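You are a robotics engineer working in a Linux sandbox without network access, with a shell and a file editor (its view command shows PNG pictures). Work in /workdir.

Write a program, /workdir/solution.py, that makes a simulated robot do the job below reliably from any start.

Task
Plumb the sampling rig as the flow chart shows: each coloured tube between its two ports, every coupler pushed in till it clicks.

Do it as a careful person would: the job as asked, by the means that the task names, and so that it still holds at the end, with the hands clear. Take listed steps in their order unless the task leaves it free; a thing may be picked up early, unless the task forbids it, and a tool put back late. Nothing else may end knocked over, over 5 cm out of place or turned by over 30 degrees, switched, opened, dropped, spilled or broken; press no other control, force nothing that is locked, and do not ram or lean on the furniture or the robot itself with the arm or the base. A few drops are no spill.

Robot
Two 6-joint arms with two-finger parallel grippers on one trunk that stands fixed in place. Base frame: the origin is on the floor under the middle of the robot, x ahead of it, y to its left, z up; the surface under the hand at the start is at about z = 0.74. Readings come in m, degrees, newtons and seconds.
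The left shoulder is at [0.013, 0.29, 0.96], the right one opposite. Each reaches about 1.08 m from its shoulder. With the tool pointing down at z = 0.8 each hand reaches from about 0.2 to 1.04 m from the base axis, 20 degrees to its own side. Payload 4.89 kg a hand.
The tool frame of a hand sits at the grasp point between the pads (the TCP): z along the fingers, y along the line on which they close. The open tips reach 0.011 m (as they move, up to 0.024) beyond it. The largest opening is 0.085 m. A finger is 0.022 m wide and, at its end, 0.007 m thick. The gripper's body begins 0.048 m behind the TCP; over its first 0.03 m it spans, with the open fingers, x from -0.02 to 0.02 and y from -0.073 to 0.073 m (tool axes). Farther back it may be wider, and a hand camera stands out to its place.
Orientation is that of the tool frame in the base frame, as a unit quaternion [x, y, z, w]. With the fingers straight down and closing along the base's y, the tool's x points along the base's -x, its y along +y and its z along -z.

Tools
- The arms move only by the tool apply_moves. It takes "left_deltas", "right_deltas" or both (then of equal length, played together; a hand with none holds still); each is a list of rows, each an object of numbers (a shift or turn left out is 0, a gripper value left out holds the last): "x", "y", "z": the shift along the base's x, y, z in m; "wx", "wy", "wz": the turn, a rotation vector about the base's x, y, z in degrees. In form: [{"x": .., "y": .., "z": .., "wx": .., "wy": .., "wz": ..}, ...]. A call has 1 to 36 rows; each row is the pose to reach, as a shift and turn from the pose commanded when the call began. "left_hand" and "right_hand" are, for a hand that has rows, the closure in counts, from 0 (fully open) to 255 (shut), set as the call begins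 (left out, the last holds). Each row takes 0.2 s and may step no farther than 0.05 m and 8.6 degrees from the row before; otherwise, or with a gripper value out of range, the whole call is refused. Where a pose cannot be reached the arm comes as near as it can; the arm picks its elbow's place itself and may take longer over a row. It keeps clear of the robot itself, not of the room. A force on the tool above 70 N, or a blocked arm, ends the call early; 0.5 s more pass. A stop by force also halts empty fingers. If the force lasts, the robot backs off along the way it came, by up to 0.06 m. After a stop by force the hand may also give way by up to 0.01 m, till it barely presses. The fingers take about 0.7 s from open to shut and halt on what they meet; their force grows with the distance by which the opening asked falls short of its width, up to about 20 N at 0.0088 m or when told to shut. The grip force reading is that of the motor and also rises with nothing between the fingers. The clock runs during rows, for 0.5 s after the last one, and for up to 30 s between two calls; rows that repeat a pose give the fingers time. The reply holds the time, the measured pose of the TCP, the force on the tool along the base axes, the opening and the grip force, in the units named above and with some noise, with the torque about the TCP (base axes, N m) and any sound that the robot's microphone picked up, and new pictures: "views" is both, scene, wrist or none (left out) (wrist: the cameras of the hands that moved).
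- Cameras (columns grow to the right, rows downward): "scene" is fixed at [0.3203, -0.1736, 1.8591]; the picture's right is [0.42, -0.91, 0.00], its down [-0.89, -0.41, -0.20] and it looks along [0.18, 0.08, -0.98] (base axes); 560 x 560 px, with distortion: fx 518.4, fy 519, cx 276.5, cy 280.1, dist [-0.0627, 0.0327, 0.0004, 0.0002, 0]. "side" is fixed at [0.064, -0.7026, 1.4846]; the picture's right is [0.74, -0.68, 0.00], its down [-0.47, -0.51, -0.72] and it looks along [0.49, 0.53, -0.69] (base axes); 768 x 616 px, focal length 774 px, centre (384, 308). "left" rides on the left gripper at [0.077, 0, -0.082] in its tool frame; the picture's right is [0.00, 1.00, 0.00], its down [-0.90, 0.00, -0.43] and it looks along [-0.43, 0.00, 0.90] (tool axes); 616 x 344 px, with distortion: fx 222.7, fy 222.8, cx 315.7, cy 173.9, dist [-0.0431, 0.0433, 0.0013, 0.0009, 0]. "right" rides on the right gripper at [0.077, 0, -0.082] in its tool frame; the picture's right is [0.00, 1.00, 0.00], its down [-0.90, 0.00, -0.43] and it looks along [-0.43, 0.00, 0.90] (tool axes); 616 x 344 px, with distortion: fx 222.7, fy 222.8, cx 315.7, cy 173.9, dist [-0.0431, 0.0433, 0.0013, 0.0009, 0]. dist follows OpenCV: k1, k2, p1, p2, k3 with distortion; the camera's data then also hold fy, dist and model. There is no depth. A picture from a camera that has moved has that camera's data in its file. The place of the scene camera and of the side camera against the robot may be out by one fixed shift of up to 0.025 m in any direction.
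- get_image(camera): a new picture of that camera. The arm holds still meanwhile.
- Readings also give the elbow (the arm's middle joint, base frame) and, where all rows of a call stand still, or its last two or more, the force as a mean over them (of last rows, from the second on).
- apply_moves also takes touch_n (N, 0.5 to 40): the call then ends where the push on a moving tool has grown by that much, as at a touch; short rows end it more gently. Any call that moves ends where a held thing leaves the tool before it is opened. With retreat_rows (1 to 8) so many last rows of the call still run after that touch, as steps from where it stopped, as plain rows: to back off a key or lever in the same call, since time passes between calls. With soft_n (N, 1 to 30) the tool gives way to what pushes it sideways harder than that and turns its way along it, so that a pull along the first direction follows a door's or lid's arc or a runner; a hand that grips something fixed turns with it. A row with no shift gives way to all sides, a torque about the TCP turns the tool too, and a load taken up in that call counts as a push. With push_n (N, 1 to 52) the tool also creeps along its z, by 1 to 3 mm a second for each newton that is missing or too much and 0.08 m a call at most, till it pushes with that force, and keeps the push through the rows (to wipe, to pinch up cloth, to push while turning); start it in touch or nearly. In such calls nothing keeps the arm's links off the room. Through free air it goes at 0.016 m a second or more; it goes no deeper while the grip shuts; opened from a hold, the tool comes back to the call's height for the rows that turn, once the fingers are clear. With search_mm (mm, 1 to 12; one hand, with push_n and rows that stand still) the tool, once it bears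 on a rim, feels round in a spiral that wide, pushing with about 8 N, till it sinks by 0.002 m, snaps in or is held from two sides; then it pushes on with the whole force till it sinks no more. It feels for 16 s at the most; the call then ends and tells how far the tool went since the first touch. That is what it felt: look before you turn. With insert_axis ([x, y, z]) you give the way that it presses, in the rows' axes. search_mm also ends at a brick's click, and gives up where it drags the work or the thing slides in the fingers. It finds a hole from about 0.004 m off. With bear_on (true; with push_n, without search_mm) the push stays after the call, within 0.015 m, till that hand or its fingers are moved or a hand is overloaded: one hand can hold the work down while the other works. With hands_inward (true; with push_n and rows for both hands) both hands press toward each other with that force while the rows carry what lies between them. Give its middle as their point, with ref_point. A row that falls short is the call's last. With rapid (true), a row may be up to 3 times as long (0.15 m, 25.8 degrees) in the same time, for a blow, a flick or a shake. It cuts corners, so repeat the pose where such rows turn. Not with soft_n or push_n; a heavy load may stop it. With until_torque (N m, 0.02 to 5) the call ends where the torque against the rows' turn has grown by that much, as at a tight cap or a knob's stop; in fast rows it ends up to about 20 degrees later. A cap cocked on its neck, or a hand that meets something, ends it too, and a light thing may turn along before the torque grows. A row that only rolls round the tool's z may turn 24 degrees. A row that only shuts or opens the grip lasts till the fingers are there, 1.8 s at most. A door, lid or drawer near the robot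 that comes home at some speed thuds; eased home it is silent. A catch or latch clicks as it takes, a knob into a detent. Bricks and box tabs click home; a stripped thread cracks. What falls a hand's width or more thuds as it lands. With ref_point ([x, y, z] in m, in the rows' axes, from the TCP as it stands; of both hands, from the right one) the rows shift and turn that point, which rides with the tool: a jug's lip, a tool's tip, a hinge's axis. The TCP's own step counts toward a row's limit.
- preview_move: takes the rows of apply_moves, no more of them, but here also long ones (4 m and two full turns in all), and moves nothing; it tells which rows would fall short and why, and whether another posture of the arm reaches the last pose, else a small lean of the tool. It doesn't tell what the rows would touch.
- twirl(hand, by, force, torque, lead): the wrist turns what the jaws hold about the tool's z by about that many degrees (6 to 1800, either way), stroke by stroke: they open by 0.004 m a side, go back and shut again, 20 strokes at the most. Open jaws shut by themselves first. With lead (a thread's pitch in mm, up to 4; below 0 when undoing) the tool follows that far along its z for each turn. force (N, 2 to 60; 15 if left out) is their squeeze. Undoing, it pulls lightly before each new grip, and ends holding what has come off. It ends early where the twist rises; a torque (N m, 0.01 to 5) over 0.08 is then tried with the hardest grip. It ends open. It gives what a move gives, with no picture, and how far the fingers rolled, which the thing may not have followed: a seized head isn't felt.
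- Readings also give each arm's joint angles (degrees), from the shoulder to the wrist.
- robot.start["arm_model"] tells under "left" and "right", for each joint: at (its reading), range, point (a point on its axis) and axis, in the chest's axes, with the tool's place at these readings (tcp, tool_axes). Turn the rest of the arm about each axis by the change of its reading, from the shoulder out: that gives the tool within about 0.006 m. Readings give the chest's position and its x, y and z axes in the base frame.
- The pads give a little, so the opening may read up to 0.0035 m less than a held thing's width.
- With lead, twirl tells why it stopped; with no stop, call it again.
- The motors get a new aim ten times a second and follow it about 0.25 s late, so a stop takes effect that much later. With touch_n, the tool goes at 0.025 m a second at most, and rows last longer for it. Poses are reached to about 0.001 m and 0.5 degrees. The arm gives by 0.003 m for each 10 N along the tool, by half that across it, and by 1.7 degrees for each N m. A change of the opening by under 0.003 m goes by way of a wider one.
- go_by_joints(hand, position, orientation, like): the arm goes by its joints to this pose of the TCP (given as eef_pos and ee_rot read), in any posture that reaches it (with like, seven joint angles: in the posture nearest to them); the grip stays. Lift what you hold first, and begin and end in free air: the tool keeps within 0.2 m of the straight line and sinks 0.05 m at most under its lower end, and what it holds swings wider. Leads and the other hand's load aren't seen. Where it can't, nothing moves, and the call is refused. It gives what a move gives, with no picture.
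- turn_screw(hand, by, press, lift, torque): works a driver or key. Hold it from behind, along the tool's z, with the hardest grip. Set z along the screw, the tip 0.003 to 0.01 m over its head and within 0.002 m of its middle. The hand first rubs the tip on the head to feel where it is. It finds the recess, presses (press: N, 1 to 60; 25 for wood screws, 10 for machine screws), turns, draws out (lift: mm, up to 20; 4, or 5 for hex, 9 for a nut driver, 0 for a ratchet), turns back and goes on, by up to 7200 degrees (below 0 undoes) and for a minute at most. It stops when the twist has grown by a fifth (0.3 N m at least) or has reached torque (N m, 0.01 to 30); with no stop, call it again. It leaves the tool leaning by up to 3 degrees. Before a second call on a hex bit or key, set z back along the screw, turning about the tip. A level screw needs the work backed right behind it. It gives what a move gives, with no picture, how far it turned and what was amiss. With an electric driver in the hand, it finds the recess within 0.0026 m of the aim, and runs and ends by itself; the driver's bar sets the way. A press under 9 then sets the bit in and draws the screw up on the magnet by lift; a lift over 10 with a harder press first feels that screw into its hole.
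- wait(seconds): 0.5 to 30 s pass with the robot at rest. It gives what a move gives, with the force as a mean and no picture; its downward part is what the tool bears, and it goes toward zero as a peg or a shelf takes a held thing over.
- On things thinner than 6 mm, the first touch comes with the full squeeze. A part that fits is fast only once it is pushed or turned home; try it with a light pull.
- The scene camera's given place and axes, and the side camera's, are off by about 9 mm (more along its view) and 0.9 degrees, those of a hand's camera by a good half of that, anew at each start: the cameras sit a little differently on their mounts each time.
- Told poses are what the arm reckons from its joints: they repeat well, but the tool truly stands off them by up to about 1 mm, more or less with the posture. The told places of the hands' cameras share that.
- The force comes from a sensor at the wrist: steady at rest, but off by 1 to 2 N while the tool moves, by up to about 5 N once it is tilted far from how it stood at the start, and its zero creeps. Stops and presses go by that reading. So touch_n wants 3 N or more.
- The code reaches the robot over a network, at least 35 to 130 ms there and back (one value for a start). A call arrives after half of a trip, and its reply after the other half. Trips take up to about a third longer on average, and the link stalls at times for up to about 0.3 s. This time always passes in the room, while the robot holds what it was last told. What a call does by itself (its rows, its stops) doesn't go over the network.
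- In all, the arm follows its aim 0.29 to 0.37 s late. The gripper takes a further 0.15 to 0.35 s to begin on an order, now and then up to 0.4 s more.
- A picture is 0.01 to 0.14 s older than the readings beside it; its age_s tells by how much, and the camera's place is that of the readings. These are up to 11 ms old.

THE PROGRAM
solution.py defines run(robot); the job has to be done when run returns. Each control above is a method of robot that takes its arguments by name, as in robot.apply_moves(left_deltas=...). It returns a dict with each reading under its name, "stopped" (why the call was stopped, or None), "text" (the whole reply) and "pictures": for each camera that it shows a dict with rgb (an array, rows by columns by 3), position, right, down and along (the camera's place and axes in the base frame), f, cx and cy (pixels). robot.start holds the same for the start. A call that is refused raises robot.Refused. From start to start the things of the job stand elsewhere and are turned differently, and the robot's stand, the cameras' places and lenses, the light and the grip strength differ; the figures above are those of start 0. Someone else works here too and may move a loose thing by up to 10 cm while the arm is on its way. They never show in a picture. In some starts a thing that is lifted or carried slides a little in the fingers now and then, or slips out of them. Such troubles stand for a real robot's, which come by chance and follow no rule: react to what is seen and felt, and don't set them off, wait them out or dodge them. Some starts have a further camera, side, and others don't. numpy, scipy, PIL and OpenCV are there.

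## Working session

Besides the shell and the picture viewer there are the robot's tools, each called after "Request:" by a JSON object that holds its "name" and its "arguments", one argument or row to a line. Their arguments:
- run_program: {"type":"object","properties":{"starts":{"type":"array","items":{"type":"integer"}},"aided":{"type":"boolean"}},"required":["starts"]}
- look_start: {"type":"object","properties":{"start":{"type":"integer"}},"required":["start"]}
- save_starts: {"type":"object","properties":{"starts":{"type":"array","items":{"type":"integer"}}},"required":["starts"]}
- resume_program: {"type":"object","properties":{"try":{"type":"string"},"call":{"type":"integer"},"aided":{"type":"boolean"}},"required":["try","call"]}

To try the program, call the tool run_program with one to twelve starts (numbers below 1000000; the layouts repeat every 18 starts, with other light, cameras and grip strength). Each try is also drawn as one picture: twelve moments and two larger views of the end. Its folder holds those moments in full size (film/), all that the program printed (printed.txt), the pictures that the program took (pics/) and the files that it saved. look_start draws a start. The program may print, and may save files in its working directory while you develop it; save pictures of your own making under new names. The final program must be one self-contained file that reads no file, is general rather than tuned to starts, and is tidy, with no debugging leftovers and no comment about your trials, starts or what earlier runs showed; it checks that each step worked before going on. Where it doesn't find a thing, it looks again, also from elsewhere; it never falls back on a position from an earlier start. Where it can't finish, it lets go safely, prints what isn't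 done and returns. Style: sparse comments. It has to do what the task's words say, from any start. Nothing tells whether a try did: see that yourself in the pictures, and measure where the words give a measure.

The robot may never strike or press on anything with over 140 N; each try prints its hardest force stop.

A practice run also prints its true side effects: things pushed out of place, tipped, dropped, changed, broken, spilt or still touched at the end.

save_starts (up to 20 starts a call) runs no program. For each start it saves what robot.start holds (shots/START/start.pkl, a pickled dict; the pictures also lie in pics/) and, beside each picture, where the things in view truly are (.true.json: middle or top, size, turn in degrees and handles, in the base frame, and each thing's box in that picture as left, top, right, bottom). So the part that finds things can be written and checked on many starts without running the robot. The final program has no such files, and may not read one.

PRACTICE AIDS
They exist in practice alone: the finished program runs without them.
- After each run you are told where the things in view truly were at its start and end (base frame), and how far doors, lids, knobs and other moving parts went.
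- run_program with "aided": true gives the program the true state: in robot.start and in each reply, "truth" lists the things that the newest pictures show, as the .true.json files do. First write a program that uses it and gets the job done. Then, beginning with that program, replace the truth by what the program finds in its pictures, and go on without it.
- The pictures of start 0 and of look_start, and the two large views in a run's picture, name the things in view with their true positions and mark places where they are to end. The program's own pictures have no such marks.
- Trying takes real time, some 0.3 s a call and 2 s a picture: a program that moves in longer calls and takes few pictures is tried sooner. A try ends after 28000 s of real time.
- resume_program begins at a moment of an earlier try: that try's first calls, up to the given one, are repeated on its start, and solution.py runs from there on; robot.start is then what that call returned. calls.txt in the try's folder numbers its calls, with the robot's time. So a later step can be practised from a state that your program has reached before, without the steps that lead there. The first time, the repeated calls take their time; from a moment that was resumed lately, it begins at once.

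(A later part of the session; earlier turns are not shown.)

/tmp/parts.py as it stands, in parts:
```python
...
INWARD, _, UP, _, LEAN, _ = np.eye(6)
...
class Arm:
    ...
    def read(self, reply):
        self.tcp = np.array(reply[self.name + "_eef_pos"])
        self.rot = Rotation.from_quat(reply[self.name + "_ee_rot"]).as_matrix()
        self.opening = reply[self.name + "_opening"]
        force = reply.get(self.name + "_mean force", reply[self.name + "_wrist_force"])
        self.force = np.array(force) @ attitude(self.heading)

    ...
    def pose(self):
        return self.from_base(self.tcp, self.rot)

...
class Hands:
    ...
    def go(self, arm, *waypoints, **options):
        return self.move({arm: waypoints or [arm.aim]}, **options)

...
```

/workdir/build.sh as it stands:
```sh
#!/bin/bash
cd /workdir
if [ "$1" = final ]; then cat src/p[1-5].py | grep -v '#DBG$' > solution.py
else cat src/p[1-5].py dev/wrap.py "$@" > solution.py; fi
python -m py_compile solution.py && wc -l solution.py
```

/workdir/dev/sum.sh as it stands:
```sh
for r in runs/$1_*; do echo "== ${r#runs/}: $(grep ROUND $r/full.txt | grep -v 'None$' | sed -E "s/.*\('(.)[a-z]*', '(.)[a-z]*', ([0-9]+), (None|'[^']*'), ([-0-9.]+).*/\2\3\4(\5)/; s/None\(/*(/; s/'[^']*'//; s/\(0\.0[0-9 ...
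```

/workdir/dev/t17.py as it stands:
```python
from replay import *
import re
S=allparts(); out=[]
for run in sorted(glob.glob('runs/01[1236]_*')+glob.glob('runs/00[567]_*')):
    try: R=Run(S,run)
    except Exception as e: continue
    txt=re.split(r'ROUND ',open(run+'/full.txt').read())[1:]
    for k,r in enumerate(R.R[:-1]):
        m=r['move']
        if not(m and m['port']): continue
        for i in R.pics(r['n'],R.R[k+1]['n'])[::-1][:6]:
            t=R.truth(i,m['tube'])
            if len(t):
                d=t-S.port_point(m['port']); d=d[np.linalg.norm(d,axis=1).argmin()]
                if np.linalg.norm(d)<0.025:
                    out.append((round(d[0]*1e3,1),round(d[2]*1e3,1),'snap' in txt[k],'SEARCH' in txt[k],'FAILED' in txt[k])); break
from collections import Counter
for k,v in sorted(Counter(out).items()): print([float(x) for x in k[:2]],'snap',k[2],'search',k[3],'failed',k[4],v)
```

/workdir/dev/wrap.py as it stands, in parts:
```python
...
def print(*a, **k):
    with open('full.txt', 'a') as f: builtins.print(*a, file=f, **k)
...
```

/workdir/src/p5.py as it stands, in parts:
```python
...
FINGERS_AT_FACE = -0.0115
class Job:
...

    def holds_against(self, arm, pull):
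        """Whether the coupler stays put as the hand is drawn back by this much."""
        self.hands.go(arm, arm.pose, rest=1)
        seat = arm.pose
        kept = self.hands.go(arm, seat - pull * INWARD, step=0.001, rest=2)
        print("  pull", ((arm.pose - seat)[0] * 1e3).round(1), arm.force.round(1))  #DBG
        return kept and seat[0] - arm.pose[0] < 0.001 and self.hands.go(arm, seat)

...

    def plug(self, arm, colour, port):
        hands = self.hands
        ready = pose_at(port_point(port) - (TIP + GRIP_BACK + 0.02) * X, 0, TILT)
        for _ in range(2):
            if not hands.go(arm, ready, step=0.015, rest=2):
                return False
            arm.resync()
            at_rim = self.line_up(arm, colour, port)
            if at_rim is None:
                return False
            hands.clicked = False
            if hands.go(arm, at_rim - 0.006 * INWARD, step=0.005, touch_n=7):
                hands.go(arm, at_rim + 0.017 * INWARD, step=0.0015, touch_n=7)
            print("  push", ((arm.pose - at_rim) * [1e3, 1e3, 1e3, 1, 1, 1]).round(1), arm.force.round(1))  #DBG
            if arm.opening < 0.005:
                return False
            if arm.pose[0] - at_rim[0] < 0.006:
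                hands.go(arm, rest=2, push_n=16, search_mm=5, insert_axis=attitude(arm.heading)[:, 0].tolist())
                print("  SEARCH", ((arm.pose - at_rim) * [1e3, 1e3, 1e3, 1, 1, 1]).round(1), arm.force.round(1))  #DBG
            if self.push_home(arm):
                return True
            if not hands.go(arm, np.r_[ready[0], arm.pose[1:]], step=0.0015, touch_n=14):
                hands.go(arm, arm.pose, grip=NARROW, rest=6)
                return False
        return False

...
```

```bash
cd /workdir && sed -i "s/                    out.append(/                    if -0.0135<d[0]<-0.0125: print(run,txt[k][:900].replace('the force on the tool changed by as much as was asked; the commanded pose now lies on the row',''))\n                    out.append(/" dev/t17.py && python dev/t17.py | grep -v "stopped in\|close\|^$" | cut -c1-150
```

```text
runs/006_start0 4 #151 ('right', 'yellow', 1, 'meter OUT', 0.2, [-0.025, -0.057, 0.007, -15.678, 15.378, 0.0])
  down [-1.   0.5  0.2  0.1 -0.  -0.2] [-1.8 -0.5 -0.3] shut 0.0141 [-1.8 -1.8 -0.7]
  held [ 2.7  0.1 -1.3] [1.8 7.9] 0.007
  held [ 3.7 -0.  -2. ] [1.5 7.8] 0.006
  push [ 9.2 -0.2 -1.4  0.2 -0.6 -0. ] [-1.4  0.  -3.3] 
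  home [13.3 -0.1 -1.2  0.1 -1.   0.1] [-11.1  -2.2  -4.7] 
  pull 13.3 -0.9 8.7
  FAILED
  second look {'blue': [0.018, 0.26], 'green': [0.28], 'yellow': [0.028, 0.28], 'red': [0.007, 0.013, 0.28]}
runs/006_start4 1 #31 ('right', 'red', 1, 'pump OUT', 0.0, [-0.09, -0.099, 0.007, 85.293, 14.999, 0.0])
  down [-0.4 -0.4  0.2  0.  -0.1  0.1] [-0.9  0.3  1.3] shut 0.014 [-0.6  0.1  1.6]
  held [-5.2  0.1  3.3] [ 0.1 -2.6] 0.004
  held [ 1.5 -0.2 -0.6] [0.7 5.3] 0.004
  push [ 9.3 -0.1  0.4 -0.2 -0.2  0. ] [0.1 0.8 0.3] 
   #43 t=51.0 heard: snap
  home [12.8  0.3  0.6  0.  -0.8  0.1] [-9.8  1.3  2.3] snap
  pull 12.8 -0.3 8.6
runs/007_start12 1 #31 ('right', 'yellow', 17, 'pump IN', 0.45, [-0.13, -0.393, 0.007, -102.611, 15.016, 0.0])
  down [-0.1  0.   0.1  0.   0.1 -0. ] [0.7 0.1 0. ] shut 0.014 [0.4 0.2 0.6]
  held [ 0.6  0.7 -0.7] [-0.5  0.3] 0.004
  held [ 5.   0.6 -2.8] [-1.2  5.8] 0.005
  push [ 8.7 -0.2  0.3 -0.1  0.3 -0.3] [ 1.7 -0.5  0. ]
   #43 t=53.0 heard: snap
  home -16.3 [-9.6 -2.4  1.4] True
  pull -0.2 [ 7.7  0.4 -1.4]
runs/007_start7 8 #203 ('right', 'red', 17, 'waste IN', 0.0, [-0.124, -0.35, 0.007, -83.441, 15.002, 0.0])
  down [-0.1 -0.1  0.6 -0.2  0.1  0.2] [-0.1  0.3  0.5] shut 0.0141 [-0.2  0.4  0.6]
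  held [-1.1 -0.1  0.2] [-0.6 -0.2] 0.003
  held [ 1.  -0.2 -0.8] [-1.   4.8] 0.003
  push [ 8.8  0.1 -0.1  0.2  0.1 -0.1] [ 0.9 -0.4  0.4]
   #215 t=307.4 heard: snap
  home -16.2 [-9.3 -2.4  3.4] True
  pull 0.0 [ 5.9  0.3 -0.2]
runs/011_start0 12 #307 ('right', 'red', 1, 'pump OUT', 0.0, [-0.219, -0.049, 0.007, 109.39, 15.026, 0.0])
  down [ 0.3  0.2  0.5  0.2 -0.2  0.1] [-0.   0.3 -1.2] shut 0.0141 [-0.  -0.1 -1.1]
  held -0.7 0.0 0.04 0.0141
  push [ 9.7  0.1  0.4  0.1 -0.1  0.1] [-2.4 -0.3 -1. ]
   #318 t=512.1 heard: snap
  home -15.5 [-11.    0.2   0.1] True
  pull -0.0 [ 4.4  1.9 -2.9]
runs/011_start4 14 #344 ('right', 'yellow', 1, 'meter OUT', 0.04, [-0.091, -0.022, 0.007, 46.522, 15.033, 0.0])
  down [ 0.5 -0.7  0.5  0.3 -0.2  0. ] [-1.2  0.1  0.5] shut 0.014 [-0.9  0.6  0.9]
  held -0.1 0.5 0.035 0.014
  push [ 8.3 -0.1  0.8  0.2  0.4  0.1] [-1.3  0.7  2. ]
   #355 t=560.9 heard: snap
  home -16.5 [-9.7  0.4  3.2] True
  pull -0.0 [ 5.   1.7 -0.5]
runs/011_start8 7 #181 ('left', 'green', 1, 'sensor OUT', 2.73, [-0.257, 0.264, 0.007, 88.294, 14.999, 0.0])
  down [ 0.1  0.  -0.1  0.1  0.  -0. ] [0.1 0.9 0.7] shut 0.014 [0.1 0.9 0.4]
  held -0.0 3.0 0.015 0.014
  push [ 8.9 -0.2 -1.  -0.1 -0.4  0.1] [ 1.6  1.2 -0.3]
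   #192 t=294.5 heard: snap
  home -16.1 [-10.9   4.    4.5] True
  pull -0.1 [8.2 2.2 0.9]
runs/012_start17 9 #244 ('left', 'green', 1, 'sensor OUT', 0.0, [-0.104, 0.251, 0.007, 70.268, 15.002, 0.0])
  down [ 0.2 -0.3  0.2  0.2 -0.2  0.2] [-0.8  0.4  0.4] shut 0.0148 [-0.2  0.2  0.8]
  held -0.1 1.5 0.026 0.0148
  push [ 9.3 -0.3 -0.   0.   0.1 -0.1] [-0.2 -0.5 -0.8]
   #255 t=419.6 heard: snap
  home -15.9 [-10.3   0.5   1.8] True
  pull -0.0 [ 5.3 -0.8 -0.9]
runs/013_start3 4 #97 ('right', 'green', 17, 'meter IN', 0.03, [-0.135, 0.045, 0.007, -68.185, 15.03, 0.0])
  down [-0.3 -0.4 -0.  -0.4  0.2  0.2] [-0.7 -0.6  0.7] shut 0.0139 [-0.5 -0.6  0.9]
  held -0.4 0.5 0.017 0.0139
  push [6.7 0.4 0.2 0.3 0.1 0.1] [ 2.  -0.6 -0.3]
  home -19.0 [-10.8  -3.8   4.5] False
   #109 t=165.3 heard: snap
  home -15.5 [-10.3  -3.2   2.2] True
  pull -0.5 [ 8.1 -0.3 -0.2]
[-17.0, -0.0] snap False search False failed True 3
[-16.0, -1.0] snap False search False failed True 1
[-16.0, -0.0] snap False search False failed True 12
[-13.0, -1.0] snap True search False failed False 2
[-13.0, -0.0] snap False search False failed True 1
[-13.0, -0.0] snap True search False failed False 6
[-12.0, -1.0] snap True search False failed False 14
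[-12.0, -0.0] snap True search False failed False 167
[-12.0, -0.0] snap True search True failed False 2
[-11.0, -1.0] snap True search False failed False 6
[-11.0, -0.0] snap True search False failed False 52
[-11.0, -0.0] snap True search True failed False 31
[-11.0, -0.0] snap True search True failed True 1
```

```bash
cd /workdir && cat > solution.py <<'E'
def run(robot):
    s = robot.start
    hand = "left" if s["left_eef_pos"][2] < s["right_eef_pos"][2] else "right"
    y = s[hand + "_eef_pos"][1]
    def show(tag, r):
        t = robot.get_image(camera=hand)["truth"]
        print(tag, r[hand + "_eef_pos"], r[hand + "_wrist_force"], r.get("heard"),
              [x["centre"] for x in t if "coupler" in x["name"] and abs(x["centre"][1] - y) < 0.01])
    show("start", s)
    for d in (0.0015, 0.0015, 0.0015):
        show("push", robot.apply_moves(**{hand + "_deltas": [{"x": d}] * 3}))
    for d in (-0.008, -0.002, -0.002, 0.002):
        show("back", robot.apply_moves(**{hand + "_deltas": [{"x": d}] * 3}))
    show("open", robot.apply_moves(**{hand + "_deltas": [{}] * 3, hand + "_hand": 180}))
    show("up", robot.apply_moves(**{hand + "_deltas": [{"x": -0.01, "z": 0.04}] * 3}))
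E
```

```text
(no output)
```

Request:
{"name": "resume_program", "arguments": {
  "try": "011_start0",
  "call": 318,
  "aided": true
}}

```text
start 0: the program ran to its end; ended at 525 s after 19 calls; force stops 0; side effects: none; picture: runs/017_start0/film.png
truly, at the start (base frame, m): blue tube middle [0.449, 0.186, 0.743]; blue tube coupler middle [0.414, 0.346, 0.747], turned 20.0 degrees; blue tube coupler middle [0.497, 0.03, 0.747], turned 18.0 degrees; green tube middle [0.556, -0.013, 0.743]; green tube coupler middle [0.559, 0.15, 0.747], turned 5.0 degrees; green tube coupler middle [0.566, -0.176, 0.747], turned 5.0 degrees; yellow tube middle [0.644, -0.382, 0.743]; yellow tube coupler middle [0.648, -0.219, 0.747], turned 0.0 degrees; yellow tube coupler middle [0.628, -0.544, 0.747], turned 0.0 degrees; red tube middle [0.496, -0.385, 0.743]; red tube coupler middle [0.485, -0.222, 0.747], turned 5.0 degrees; red tube coupler middle [0.494, -0.548, 0.747], turned 6.0 degrees
truly, at the end (base frame, m): blue tube middle [0.581, 0.086, 0.777]; blue tube coupler middle [0.663, 0.162, 0.785], turned -99.0 degrees; blue tube coupler middle [0.663, 0.01, 0.785], turned -166.0 degrees; green tube middle [0.58, 0.0, 0.774]; green tube coupler middle [0.664, 0.07, 0.785], turned 59.0 degrees; green tube coupler middle [0.663, -0.07, 0.785], turned -91.0 degrees; yellow tube middle [0.579, -0.2, 0.774]; yellow tube coupler middle [0.663, -0.13, 0.784], turned 20.0 degrees; yellow tube coupler middle [0.664, -0.27, 0.785], turned 60.0 degrees; red tube middle [0.58, -0.286, 0.777]; red tube coupler middle [0.662, -0.21, 0.785], turned -44.0 degrees; red tube coupler middle [0.664, -0.362, 0.785], turned 116.0 degrees; flow chart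 middle [0.997, -0.105, 0.873], turned -84.0 degrees
start [0.6532, -0.2096, 0.8059] [-10.6, 0.0, -0.1] snap [[0.662, -0.21, 0.785]]
push [0.655, -0.2094, 0.8061] [-11.6, -0.3, 0.0] None [[0.664, -0.21, 0.785]]
push [0.6551, -0.2094, 0.8061] [-14.9, -1.0, 0.5] None [[0.664, -0.21, 0.785]]
push [0.6552, -0.2093, 0.8062] [-21.7, -1.5, 1.4] None [[0.664, -0.21, 0.785]]
back [0.6548, -0.2095, 0.8057] [3.5, 1.6, -2.9] None [[0.664, -0.21, 0.785]]
back [0.6546, -0.2094, 0.8056] [7.6, 1.2, -3.8] None [[0.664, -0.21, 0.785]]
back [0.6523, -0.2094, 0.8055] [7.5, 0.7, -3.7] None [[0.662, -0.21, 0.785]]
back [0.6524, -0.2094, 0.8057] [0.5, 0.8, -1.9] None [[0.662, -0.21, 0.785]]
open [0.6516, -0.2098, 0.8056] [-1.1, -0.8, -0.9] None [[0.662, -0.21, 0.785]]
up [0.6416, -0.2101, 0.8459] [-1.4, -1.1, -2.1] None [[0.662, -0.21, 0.785]]
```

Request:
{"name": "resume_program", "arguments": {
  "try": "015_start19810",
  "call": 238,
  "aided": true
}}

```text
start 19810: the program ran to its end; ended at 388 s after 19 calls; force stops 0; side effects: none; picture: runs/018_start19810/film.png
truly, at the start (base frame, m): blue tube middle [0.338, 0.27, 0.743]; blue tube coupler middle [0.338, 0.433, 0.747], turned 7.0 degrees; blue tube coupler middle [0.35, 0.107, 0.747], turned 6.0 degrees; green tube middle [0.481, 0.212, 0.743]; green tube coupler middle [0.475, 0.376, 0.747], turned 8.0 degrees; green tube coupler middle [0.501, 0.051, 0.747], turned 8.0 degrees; yellow tube middle [0.417, -0.251, 0.743]; yellow tube coupler middle [0.468, -0.097, 0.747], turned -16.0 degrees; yellow tube coupler middle [0.353, -0.402, 0.747], turned -16.0 degrees; red tube middle [0.389, -0.208, 0.745]; red tube coupler middle [0.34, -0.052, 0.747], turned 27.0 degrees; red tube coupler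 middle [0.443, -0.362, 0.747], turned -63.0 degrees; flow chart middle [0.764, -0.03, 0.873], turned -78.0 degrees
truly, at the end (base frame, m): blue tube middle [0.431, 0.186, 0.778]; blue tube coupler middle [0.513, 0.262, 0.785], turned -93.0 degrees; blue tube coupler middle [0.513, 0.11, 0.785], turned -53.0 degrees; green tube middle [0.429, 0.102, 0.773]; green tube coupler middle [0.514, 0.17, 0.785], turned 17.0 degrees; green tube coupler middle [0.513, 0.03, 0.785], turned -91.0 degrees; yellow tube middle [0.429, -0.099, 0.775]; yellow tube coupler middle [0.512, -0.03, 0.784], turned 3.0 degrees; yellow tube coupler middle [0.514, -0.17, 0.785], turned -55.0 degrees; red tube middle [0.322, -0.258, 0.743]; red tube coupler middle [0.317, -0.095, 0.747], turned -2.0 degrees; red tube coupler middle [0.347, -0.419, 0.747], turned 25.0 degrees; flow chart middle [0.764, -0.03, 0.873], turned -78.0 degrees
start [0.503, -0.0299, 0.8045] [-9.9, 0.9, 0.2] snap [[0.512, -0.03, 0.784]]
push [0.5044, -0.03, 0.8047] [-11.1, 0.5, 0.7] None [[0.514, -0.03, 0.784]]
push [0.5045, -0.0299, 0.8047] [-15.3, 0.8, 1.2] None [[0.514, -0.03, 0.784]]
push [0.5045, -0.0299, 0.8047] [-17.9, 2.0, 2.0] None [[0.514, -0.03, 0.784]]
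back [0.5042, -0.0299, 0.8045] [1.9, 2.6, -1.9] None [[0.514, -0.03, 0.784]]
back [0.504, -0.0298, 0.8043] [7.7, 0.3, -3.1] None [[0.514, -0.03, 0.784]]
back [0.5029, -0.03, 0.8041] [8.8, 1.6, -2.3] None [[0.512, -0.03, 0.784]]
back [0.5029, -0.03, 0.8042] [5.1, 1.5, -1.8] None [[0.512, -0.03, 0.784]]
open [0.5029, -0.03, 0.8042] [-0.6, 1.2, -1.3] None [[0.512, -0.03, 0.784]]
up [0.4914, -0.03, 0.8439] [-0.5, 1.0, -0.9] None [[0.512, -0.03, 0.784]]
```

```bash
cd /workdir && cp solution.py dev/probe_depth.py && cp final_015.py solution.py
```

```text
(no output)
```

```bash
cd /workdir && python - <<'E'
s=open('src/p5.py').read()
a=s.index("    def holds_against"); b=s.index("    def plug(")
s=s[:a]+'''    def holds_fast(self, arm):
        """Whether the coupler stays put under a light pull."""
        self.hands.go(arm, arm.pose, rest=1)
        seat = arm.pose
        kept = self.hands.go(arm, seat - 0.002 * INWARD, step=0.001, rest=2)
        print("  pull", ((arm.pose - seat)[0] * 1e3).round(1), arm.force.round(1))  #DBG
        return kept and seat[0] - arm.pose[0] < 0.001

    def push_home(self, arm):
        """Push till the click, try the latch, and press the coupler on to its stop."""
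        hands = self.hands
        for further in (0.008, 0.003, 0.002):
            if hands.clicked or arm.force[0] < -22 or arm.pose[0] > FINGERS_AT_FACE:
                break
            if not hands.go(arm, np.r_[arm.aim[0] + further, arm.pose[1:]], step=0.001, rest=2):
                return False
            print("  home", (arm.pose[0] * 1e3).round(1), arm.force.round(1), hands.clicked)  #DBG
        if not (self.holds_fast(arm) and hands.clicked):
            return False
        pressed = hands.go(arm, arm.pose + 0.0065 * INWARD, step=0.0015, rest=2)
        print("  press", (arm.pose[0] * 1e3).round(1), arm.force.round(1))  #DBG
        return pressed and hands.go(arm, arm.pose)

'''+s[b:]
open('src/p5.py','w').write(s)
E
./build.sh
```

```text
1173 solution.py
```

Request:
{"name": "run_program", "arguments": {
  "starts": [12,13,14,15,16,17],
  "aided": true
}}

```text
start 12: the program ran to its end; ended at 502 s after 317 calls; force stops 0; side effects: none; picture: runs/019_start12/film.png
truly, at the start (base frame, m): blue tube middle [0.476, 0.356, 0.745]; blue tube coupler middle [0.459, 0.51, 0.747], turned 2.0 degrees; blue tube coupler middle [0.571, 0.235, 0.747], turned -35.0 degrees; green tube middle [0.496, 0.29, 0.743]; green tube coupler middle [0.538, 0.447, 0.747], turned -7.0 degrees; green tube coupler middle [0.473, 0.129, 0.747], turned -3.0 degrees; yellow tube middle [0.537, -0.189, 0.743]; yellow tube coupler middle [0.566, -0.029, 0.747], turned -9.0 degrees; yellow tube coupler middle [0.495, -0.347, 0.747], turned -9.0 degrees; red tube middle [0.432, -0.154, 0.743]; red tube coupler middle [0.421, 0.009, 0.747], turned 5.0 degrees; red tube coupler middle [0.429, -0.317, 0.747], turned 6.0 degrees
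truly, at the end (base frame, m): blue tube middle [0.532, 0.236, 0.776]; blue tube coupler middle [0.614, 0.312, 0.785], turned -10.0 degrees; blue tube coupler middle [0.614, 0.16, 0.785], turned -167.0 degrees; green tube middle [0.53, 0.15, 0.774]; green tube coupler middle [0.614, 0.22, 0.785], turned -90.0 degrees; green tube coupler middle [0.614, 0.08, 0.785], turned -124.0 degrees; yellow tube middle [0.53, -0.051, 0.776]; yellow tube coupler middle [0.614, 0.02, 0.785], turned -178.0 degrees; yellow tube coupler middle [0.614, -0.12, 0.785], turned 165.0 degrees; red tube middle [0.531, -0.136, 0.778]; red tube coupler middle [0.614, -0.06, 0.785], turned -176.0 degrees; red tube coupler middle [0.614, -0.212, 0.785], turned -172.0 degrees
All four tubes are plugged in. rounds 12 failed 0 cpu 73

start 13: the program ran to its end; ended at 499 s after 315 calls; force stops 0; side effects: none; picture: runs/019_start13/film.png
truly, at the start (base frame, m): blue tube middle [0.406, 0.057, 0.743]; blue tube coupler middle [0.416, 0.219, 0.747], turned 4.0 degrees; blue tube coupler middle [0.409, -0.106, 0.747], turned 2.0 degrees; green tube middle [0.61, 0.147, 0.743]; green tube coupler middle [0.571, 0.305, 0.747], turned 20.0 degrees; green tube coupler middle [0.662, -0.008, 0.747], turned 20.0 degrees; yellow tube middle [0.639, -0.28, 0.743]; yellow tube coupler middle [0.575, -0.13, 0.747], turned 27.0 degrees; yellow tube coupler middle [0.691, -0.435, 0.747], turned 25.0 degrees; red tube middle [0.568, -0.359, 0.744]; red tube coupler middle [0.621, -0.205, 0.752], turned 33.0 degrees; red tube coupler middle [0.505, -0.51, 0.747], turned -12.0 degrees
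truly, at the end (base frame, m): blue tube middle [0.582, 0.137, 0.777]; blue tube coupler middle [0.664, 0.212, 0.785], turned 3.0 degrees; blue tube coupler middle [0.664, 0.06, 0.785], turned -81.0 degrees; green tube middle [0.58, 0.051, 0.774]; green tube coupler middle [0.664, 0.12, 0.785], turned -66.0 degrees; green tube coupler middle [0.664, -0.02, 0.785], turned -91.0 degrees; yellow tube middle [0.58, -0.15, 0.776]; yellow tube coupler middle [0.664, -0.08, 0.785], turned -124.0 degrees; yellow tube coupler middle [0.664, -0.22, 0.785], turned 116.0 degrees; red tube middle [0.581, -0.236, 0.779]; red tube coupler middle [0.664, -0.16, 0.785], turned -132.0 degrees; red tube coupler middle [0.664, -0.312, 0.785], turned -25.0 degrees
All four tubes are plugged in. rounds 12 failed 0 cpu 75

start 14: the program ran to its end; ended at 395 s after 254 calls; force stops 0; side effects: none; picture: runs/019_start14/film.png
truly, at the start (base frame, m): blue tube middle [0.483, 0.315, 0.743]; blue tube coupler middle [0.497, 0.477, 0.747], turned 3.0 degrees; blue tube coupler middle [0.483, 0.152, 0.747], turned 1.0 degrees; green tube middle [0.581, 0.233, 0.743]; green tube coupler middle [0.535, 0.39, 0.747], turned 22.0 degrees; green tube coupler middle [0.639, 0.081, 0.747], turned 22.0 degrees; yellow tube middle [0.64, -0.265, 0.743]; yellow tube coupler middle [0.589, -0.11, 0.747], turned 19.0 degrees; yellow tube coupler middle [0.678, -0.424, 0.747], turned 19.0 degrees; red tube middle [0.444, -0.23, 0.743]; red tube coupler middle [0.417, -0.069, 0.747], turned 11.0 degrees; red tube coupler middle [0.458, -0.392, 0.747], turned 11.0 degrees; flow chart middle [0.9, 0.047, 0.873], turned -107.0 degrees
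truly, at the end (base frame, m): blue tube middle [0.581, 0.187, 0.779]; blue tube coupler middle [0.664, 0.262, 0.785], turned -99.0 degrees; blue tube coupler middle [0.664, 0.11, 0.785], turned -38.0 degrees; green tube middle [0.58, 0.102, 0.774]; green tube coupler middle [0.664, 0.17, 0.785], turned 137.0 degrees; green tube coupler middle [0.664, 0.03, 0.785], turned -90.0 degrees; yellow tube middle [0.58, -0.1, 0.776]; yellow tube coupler middle [0.664, -0.03, 0.785], turned -167.0 degrees; yellow tube coupler middle [0.664, -0.17, 0.785], turned -99.0 degrees; red tube middle [0.581, -0.185, 0.779]; red tube coupler middle [0.664, -0.11, 0.785], turned -140.0 degrees; red tube coupler middle [0.664, -0.262, 0.785], turned 43.0 degrees
All four tubes are plugged in. rounds 9 failed 0 cpu 53

start 15: the program ran to its end; ended at 432 s after 274 calls; force stops 0; side effects: none; picture: runs/019_start15/film.png
truly, at the start (base frame, m): blue tube middle [0.462, 0.219, 0.743]; blue tube coupler middle [0.497, 0.378, 0.747], turned -5.0 degrees; blue tube coupler middle [0.44, 0.057, 0.747], turned -7.0 degrees; green tube middle [0.587, 0.294, 0.743]; green tube coupler middle [0.639, 0.449, 0.747], turned -12.0 degrees; green tube coupler middle [0.548, 0.136, 0.747], turned -12.0 degrees; yellow tube middle [0.624, -0.123, 0.743]; yellow tube coupler middle [0.614, 0.04, 0.747], turned 5.0 degrees; yellow tube coupler middle [0.62, -0.286, 0.747], turned 5.0 degrees; red tube middle [0.436, -0.237, 0.743]; red tube coupler middle [0.426, -0.074, 0.747], turned 5.0 degrees; red tube coupler middle [0.433, -0.4, 0.747], turned 5.0 degrees
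truly, at the end (base frame, m): blue tube middle [0.581, 0.186, 0.778]; blue tube coupler middle [0.664, 0.262, 0.785], turned -96.0 degrees; blue tube coupler middle [0.664, 0.11, 0.785], turned 14.0 degrees; green tube middle [0.58, 0.101, 0.774]; green tube coupler middle [0.664, 0.17, 0.785], turned -144.0 degrees; green tube coupler middle [0.664, 0.03, 0.785], turned -91.0 degrees; yellow tube middle [0.58, -0.1, 0.776]; yellow tube coupler middle [0.664, -0.03, 0.785], turned -90.0 degrees; yellow tube coupler middle [0.664, -0.17, 0.785], turned -33.0 degrees; red tube middle [0.581, -0.186, 0.779]; red tube coupler middle [0.664, -0.11, 0.785], turned -107.0 degrees; red tube coupler middle [0.664, -0.262, 0.785], turned -72.0 degrees
All four tubes are plugged in. rounds 10 failed 0 cpu 62

start 16: the program ran to its end; ended at 388 s after 254 calls; force stops 0; side effects: none; picture: runs/019_start16/film.png
truly, at the start (base frame, m): blue tube middle [0.481, 0.246, 0.743]; blue tube coupler middle [0.469, 0.409, 0.747], turned 11.0 degrees; blue tube coupler middle [0.506, 0.085, 0.747], turned 10.0 degrees; green tube middle [0.434, 0.164, 0.743]; green tube coupler middle [0.429, 0.327, 0.747], turned 8.0 degrees; green tube coupler middle [0.452, 0.002, 0.747], turned 8.0 degrees; yellow tube middle [0.569, -0.144, 0.743]; yellow tube coupler middle [0.515, 0.01, 0.747], turned 20.0 degrees; yellow tube coupler middle [0.61, -0.302, 0.747], turned 20.0 degrees; red tube middle [0.442, -0.245, 0.743]; red tube coupler middle [0.418, -0.083, 0.747], turned 10.0 degrees; red tube coupler middle [0.452, -0.408, 0.747], turned 10.0 degrees; flow chart middle [0.896, -0.153, 0.873], turned -97.0 degrees
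truly, at the end (base frame, m): blue tube middle [0.531, 0.137, 0.778]; blue tube coupler middle [0.614, 0.212, 0.785], turned 152.0 degrees; blue tube coupler middle [0.614, 0.06, 0.785], turned -87.0 degrees; green tube middle [0.53, 0.051, 0.775]; green tube coupler middle [0.614, 0.12, 0.785], turned -92.0 degrees; green tube coupler middle [0.614, -0.02, 0.785], turned 76.0 degrees; yellow tube middle [0.53, -0.15, 0.776]; yellow tube coupler middle [0.614, -0.08, 0.785], turned -85.0 degrees; yellow tube coupler middle [0.614, -0.22, 0.785], turned -85.0 degrees; red tube middle [0.531, -0.236, 0.779]; red tube coupler middle [0.614, -0.16, 0.785], turned 163.0 degrees; red tube coupler middle [0.614, -0.312, 0.785], turned -5.0 degrees
All four tubes are plugged in. rounds 9 failed 0 cpu 51

start 17: the program ran to its end; ended at 439 s after 276 calls; force stops 0; side effects: none; picture: runs/019_start17/film.png
truly, at the start (base frame, m): blue tube middle [0.39, 0.266, 0.743]; blue tube coupler middle [0.398, 0.429, 0.747], turned 5.0 degrees; blue tube coupler middle [0.395, 0.103, 0.747], turned 3.0 degrees; green tube middle [0.563, 0.23, 0.743]; green tube coupler middle [0.606, 0.387, 0.747], turned -9.0 degrees; green tube coupler middle [0.534, 0.069, 0.747], turned -9.0 degrees; yellow tube middle [0.462, -0.144, 0.743]; yellow tube coupler middle [0.494, 0.017, 0.747], turned 3.0 degrees; yellow tube coupler middle [0.448, -0.306, 0.747], turned 10.0 degrees; red tube middle [0.492, -0.118, 0.745]; red tube coupler middle [0.42, 0.026, 0.747], turned -57.0 degrees; red tube coupler middle [0.523, -0.276, 0.747], turned 16.0 degrees; flow chart middle [0.905, 0.022, 0.873], turned -86.0 degrees
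truly, at the end (base frame, m): blue tube middle [0.532, 0.236, 0.778]; blue tube coupler middle [0.614, 0.312, 0.785], turned -134.0 degrees; blue tube coupler middle [0.614, 0.16, 0.785], turned -83.0 degrees; green tube middle [0.53, 0.148, 0.774]; green tube coupler middle [0.614, 0.22, 0.785], turned -89.0 degrees; green tube coupler middle [0.614, 0.08, 0.785], turned 71.0 degrees; yellow tube middle [0.529, -0.05, 0.777]; yellow tube coupler middle [0.614, 0.02, 0.785], turned -112.0 degrees; yellow tube coupler middle [0.614, -0.12, 0.785], turned -48.0 degrees; red tube middle [0.531, -0.136, 0.779]; red tube coupler middle [0.614, -0.06, 0.785], turned -126.0 degrees; red tube coupler middle [0.614, -0.212, 0.785], turned -53.0 degrees
All four tubes are plugged in. rounds 10 failed 0 cpu 62
```

```bash
cd /workdir && n=$(ls runs | tail -1 | cut -c1-3); bash dev/sum.sh $n; for r in runs/${n}_*; do grep "home.*True\|press\|SEARCH" $r/full.txt | tr -s ' ' | tr '\n' ';'; echo; done
```

```text
== 019_start12: b17*(-3.05) g17 g1(0.2) b17 b1 y17(1.56) y4*(-4.02) r17*(-2.66) y1 r17 r1  snaps 8 second 0 search 1
== 019_start13: r17*(-3.81) g1(1.34) y17*(-1.96) g17 y17 y4*(-5.44) y1 r1 r17 b1(0.35) b17  snaps 8 second 0 search 1
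== 019_start14: g1(0.27) g17 b17 b1 y1(0.23) y17 r1 r17  snaps 8 second 0 search 3
== 019_start15: y17*(-3.15) y17 y1 r1(0.13) r17 g1(0.15) g17 b17 b1  snaps 8 second 0 search 1
== 019_start16: y1(0.27) y17 r1 r17 g17 g1 b1(0.52) b17(0.16)  snaps 8 second 0 search 0
== 019_start17: r17*(-3.67) y17 y1 r17 r1 g17(0.23) g1 b1 b17  snaps 8 second 0 search 1
 home -16.6 [-9.9 1.3 1.6] True; press -15.5 [-15.7 1.4 2.9]; home -14.0 [-10. 2.2 2. ] True; press -13.6 [-16.3 3.4 3.5]; home -15.6 [-10.2 0.8 2.1] True; press -15.1 [-14.8 0.4 3.2]; home -14.0 [-13.9 0.7 3.1] True; press -13.9 [-16.6 3.5 3.1]; home -15.4 [-10. -2. 1.6] True; press -14.1 [-14.6 -2.5 3.3]; home -17.0 [-10. 1.9 2.6] True; press -16.0 [-13.8 3.4 4. ]; home -14.3 [-14.4 -2.3 2.8] True; press -14.2 [-15.6 0.9 3.7]; SEARCH [14.6 -0.3 1.3 -0.1 -1.5 -0.1] [-7.6 -0.1 2.6]; press -14.4 [-19.4 -0.9 3.8];
 SEARCH [14.8 -0. 0.2 -0. -4.8 -0.1] [-7.4 0.3 1.4]; press -14.2 [-18.9 1.8 4.1]; home -13.8 [-9. -0.7 -0.4] True; press -13.5 [-15.2 -3.3 2.4]; home -15.3 [-9.2 0.8 1. ] True; press -14.6 [-14.4 1.1 2.6]; home -15.2 [-9. -1.4 1.2] True; press -14.3 [-16.4 -3.7 2.2]; home -15.3 [-8.8 1.1 1.4] True; press -14.1 [-15.1 0.1 2.3]; home -15.0 [-9. -0.1 1.3] True; press -14.5 [-13.9 1.2 3.2]; home -16.0 [-10.9 -0.9 3.1] True; press -14.8 [-13. -1.1 3.2]; home -15.6 [-9.4 1.8 3.3] True; press -14.6 [-15.1 3.2 3.4];
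 SEARCH [14.6 0.1 1.3 -0.4 -3.1 0.6] [-6.9 1.6 2.3]; press -14.3 [-17.3 2.1 3.8]; home -15.0 [-8.1 1.3 1.9] True; press -14.2 [-14.9 3.4 3.2]; SEARCH [14.1 -0.3 1.7 0.3 -3.1 -0.2] [-7.3 0.4 2.4]; press -14.7 [-17.4 2.6 3.4]; home -16.1 [-8.4 -0.5 0.4] True; press -15.3 [-14.7 1.6 3.5]; home -15.8 [-9.2 0.5 1.9] True; press -14.9 [-14.6 -1. 2.8]; home -15.0 [-9. -2.3 1.7] True; press -14.5 [-14.4 -1.9 2.8]; SEARCH [14.2 0.4 1.3 -0.5 -2.9 -0.9] [-6.2 -0.8 0.8]; press -14.7 [-17.1 -0.6 3.3]; home -14.8 [-8.9 -1.8 1.6] True; press -14.0 [-15.4 -2.7 3. ];
 home -15.4 [-9.1 -1.9 0.7] True; press -14.8 [-16.2 -2.8 2.5]; home -15.3 [-9.1 1.8 2.1] True; press -14.5 [-15.5 1.5 3. ]; home -14.4 [-9.4 -0.9 2.3] True; press -13.7 [-14.6 -1.7 4.7]; home -15.0 [-9.4 0.2 -0.3] True; press -14.6 [-14.4 0.3 1.8]; home -15.4 [-8.7 -0.1 2. ] True; press -14.9 [-15.2 -0.2 3.3]; home -15.2 [-9.1 0.9 1.6] True; press -14.6 [-13.3 2.9 3. ]; SEARCH [14.5 0.3 1.6 -1. -3.1 -0.6] [-6.6 0.3 1. ]; press -14.3 [-17.8 2.3 2.2]; home -15.1 [-8.5 -0. 0.5] True; press -13.9 [-13.5 1.7 2.6];
 home -15.9 [-9.6 -1.4 2.4] True; press -14.9 [-14.4 -1.3 2.2]; home -16.6 [-9.4 1.3 1.6] True; press -15.5 [-14.3 -1.1 1.7]; home -15.1 [-9.1 -0.1 0.4] True; press -14.5 [-15.9 -1.1 0.7]; home -14.6 [-9.7 -0.8 1.1] True; press -13.5 [-15.1 -0.2 1.5]; home -16.5 [-10. -1.9 1.4] True; press -15.4 [-13.3 -2.2 1.4]; home -14.9 [-9.2 0.8 2.1] True; press -14.3 [-13.3 1. 3.1]; home -15.2 [-8.8 2.3 2.4] True; press -14.5 [-13.7 1.6 3.3]; home -14.7 [-9. 2.1 2. ] True; press -14.4 [-16.5 0.8 3.4];
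 SEARCH [13.5 0. 1.3 0.4 -2.6 -0.3] [-6.8 -0.1 2.3]; press -15.4 [-17.9 0. 4.4]; home -15.4 [-10.4 1.2 1.3] True; press -14.8 [-15.3 2.3 4.3]; home -15.8 [-8.5 -0.6 2.1] True; press -15.2 [-14. -0.2 3.2]; home -15.4 [-8.1 0. 1.6] True; press -14.4 [-13.9 -0.7 2.5]; home -15.7 [-10.4 2.7 1.2] True; press -14.3 [-14.3 1.8 2.5]; home -14.2 [-13.2 2. 3.1] True; press -14.1 [-19.3 3.2 6.1]; home -14.4 [-10.4 0.7 1.5] True; press -14.0 [-18.4 1.4 2.9]; home -14.0 [-16.6 0.4 3.6] True; press -13.9 [-17.9 2.3 3.2];
```

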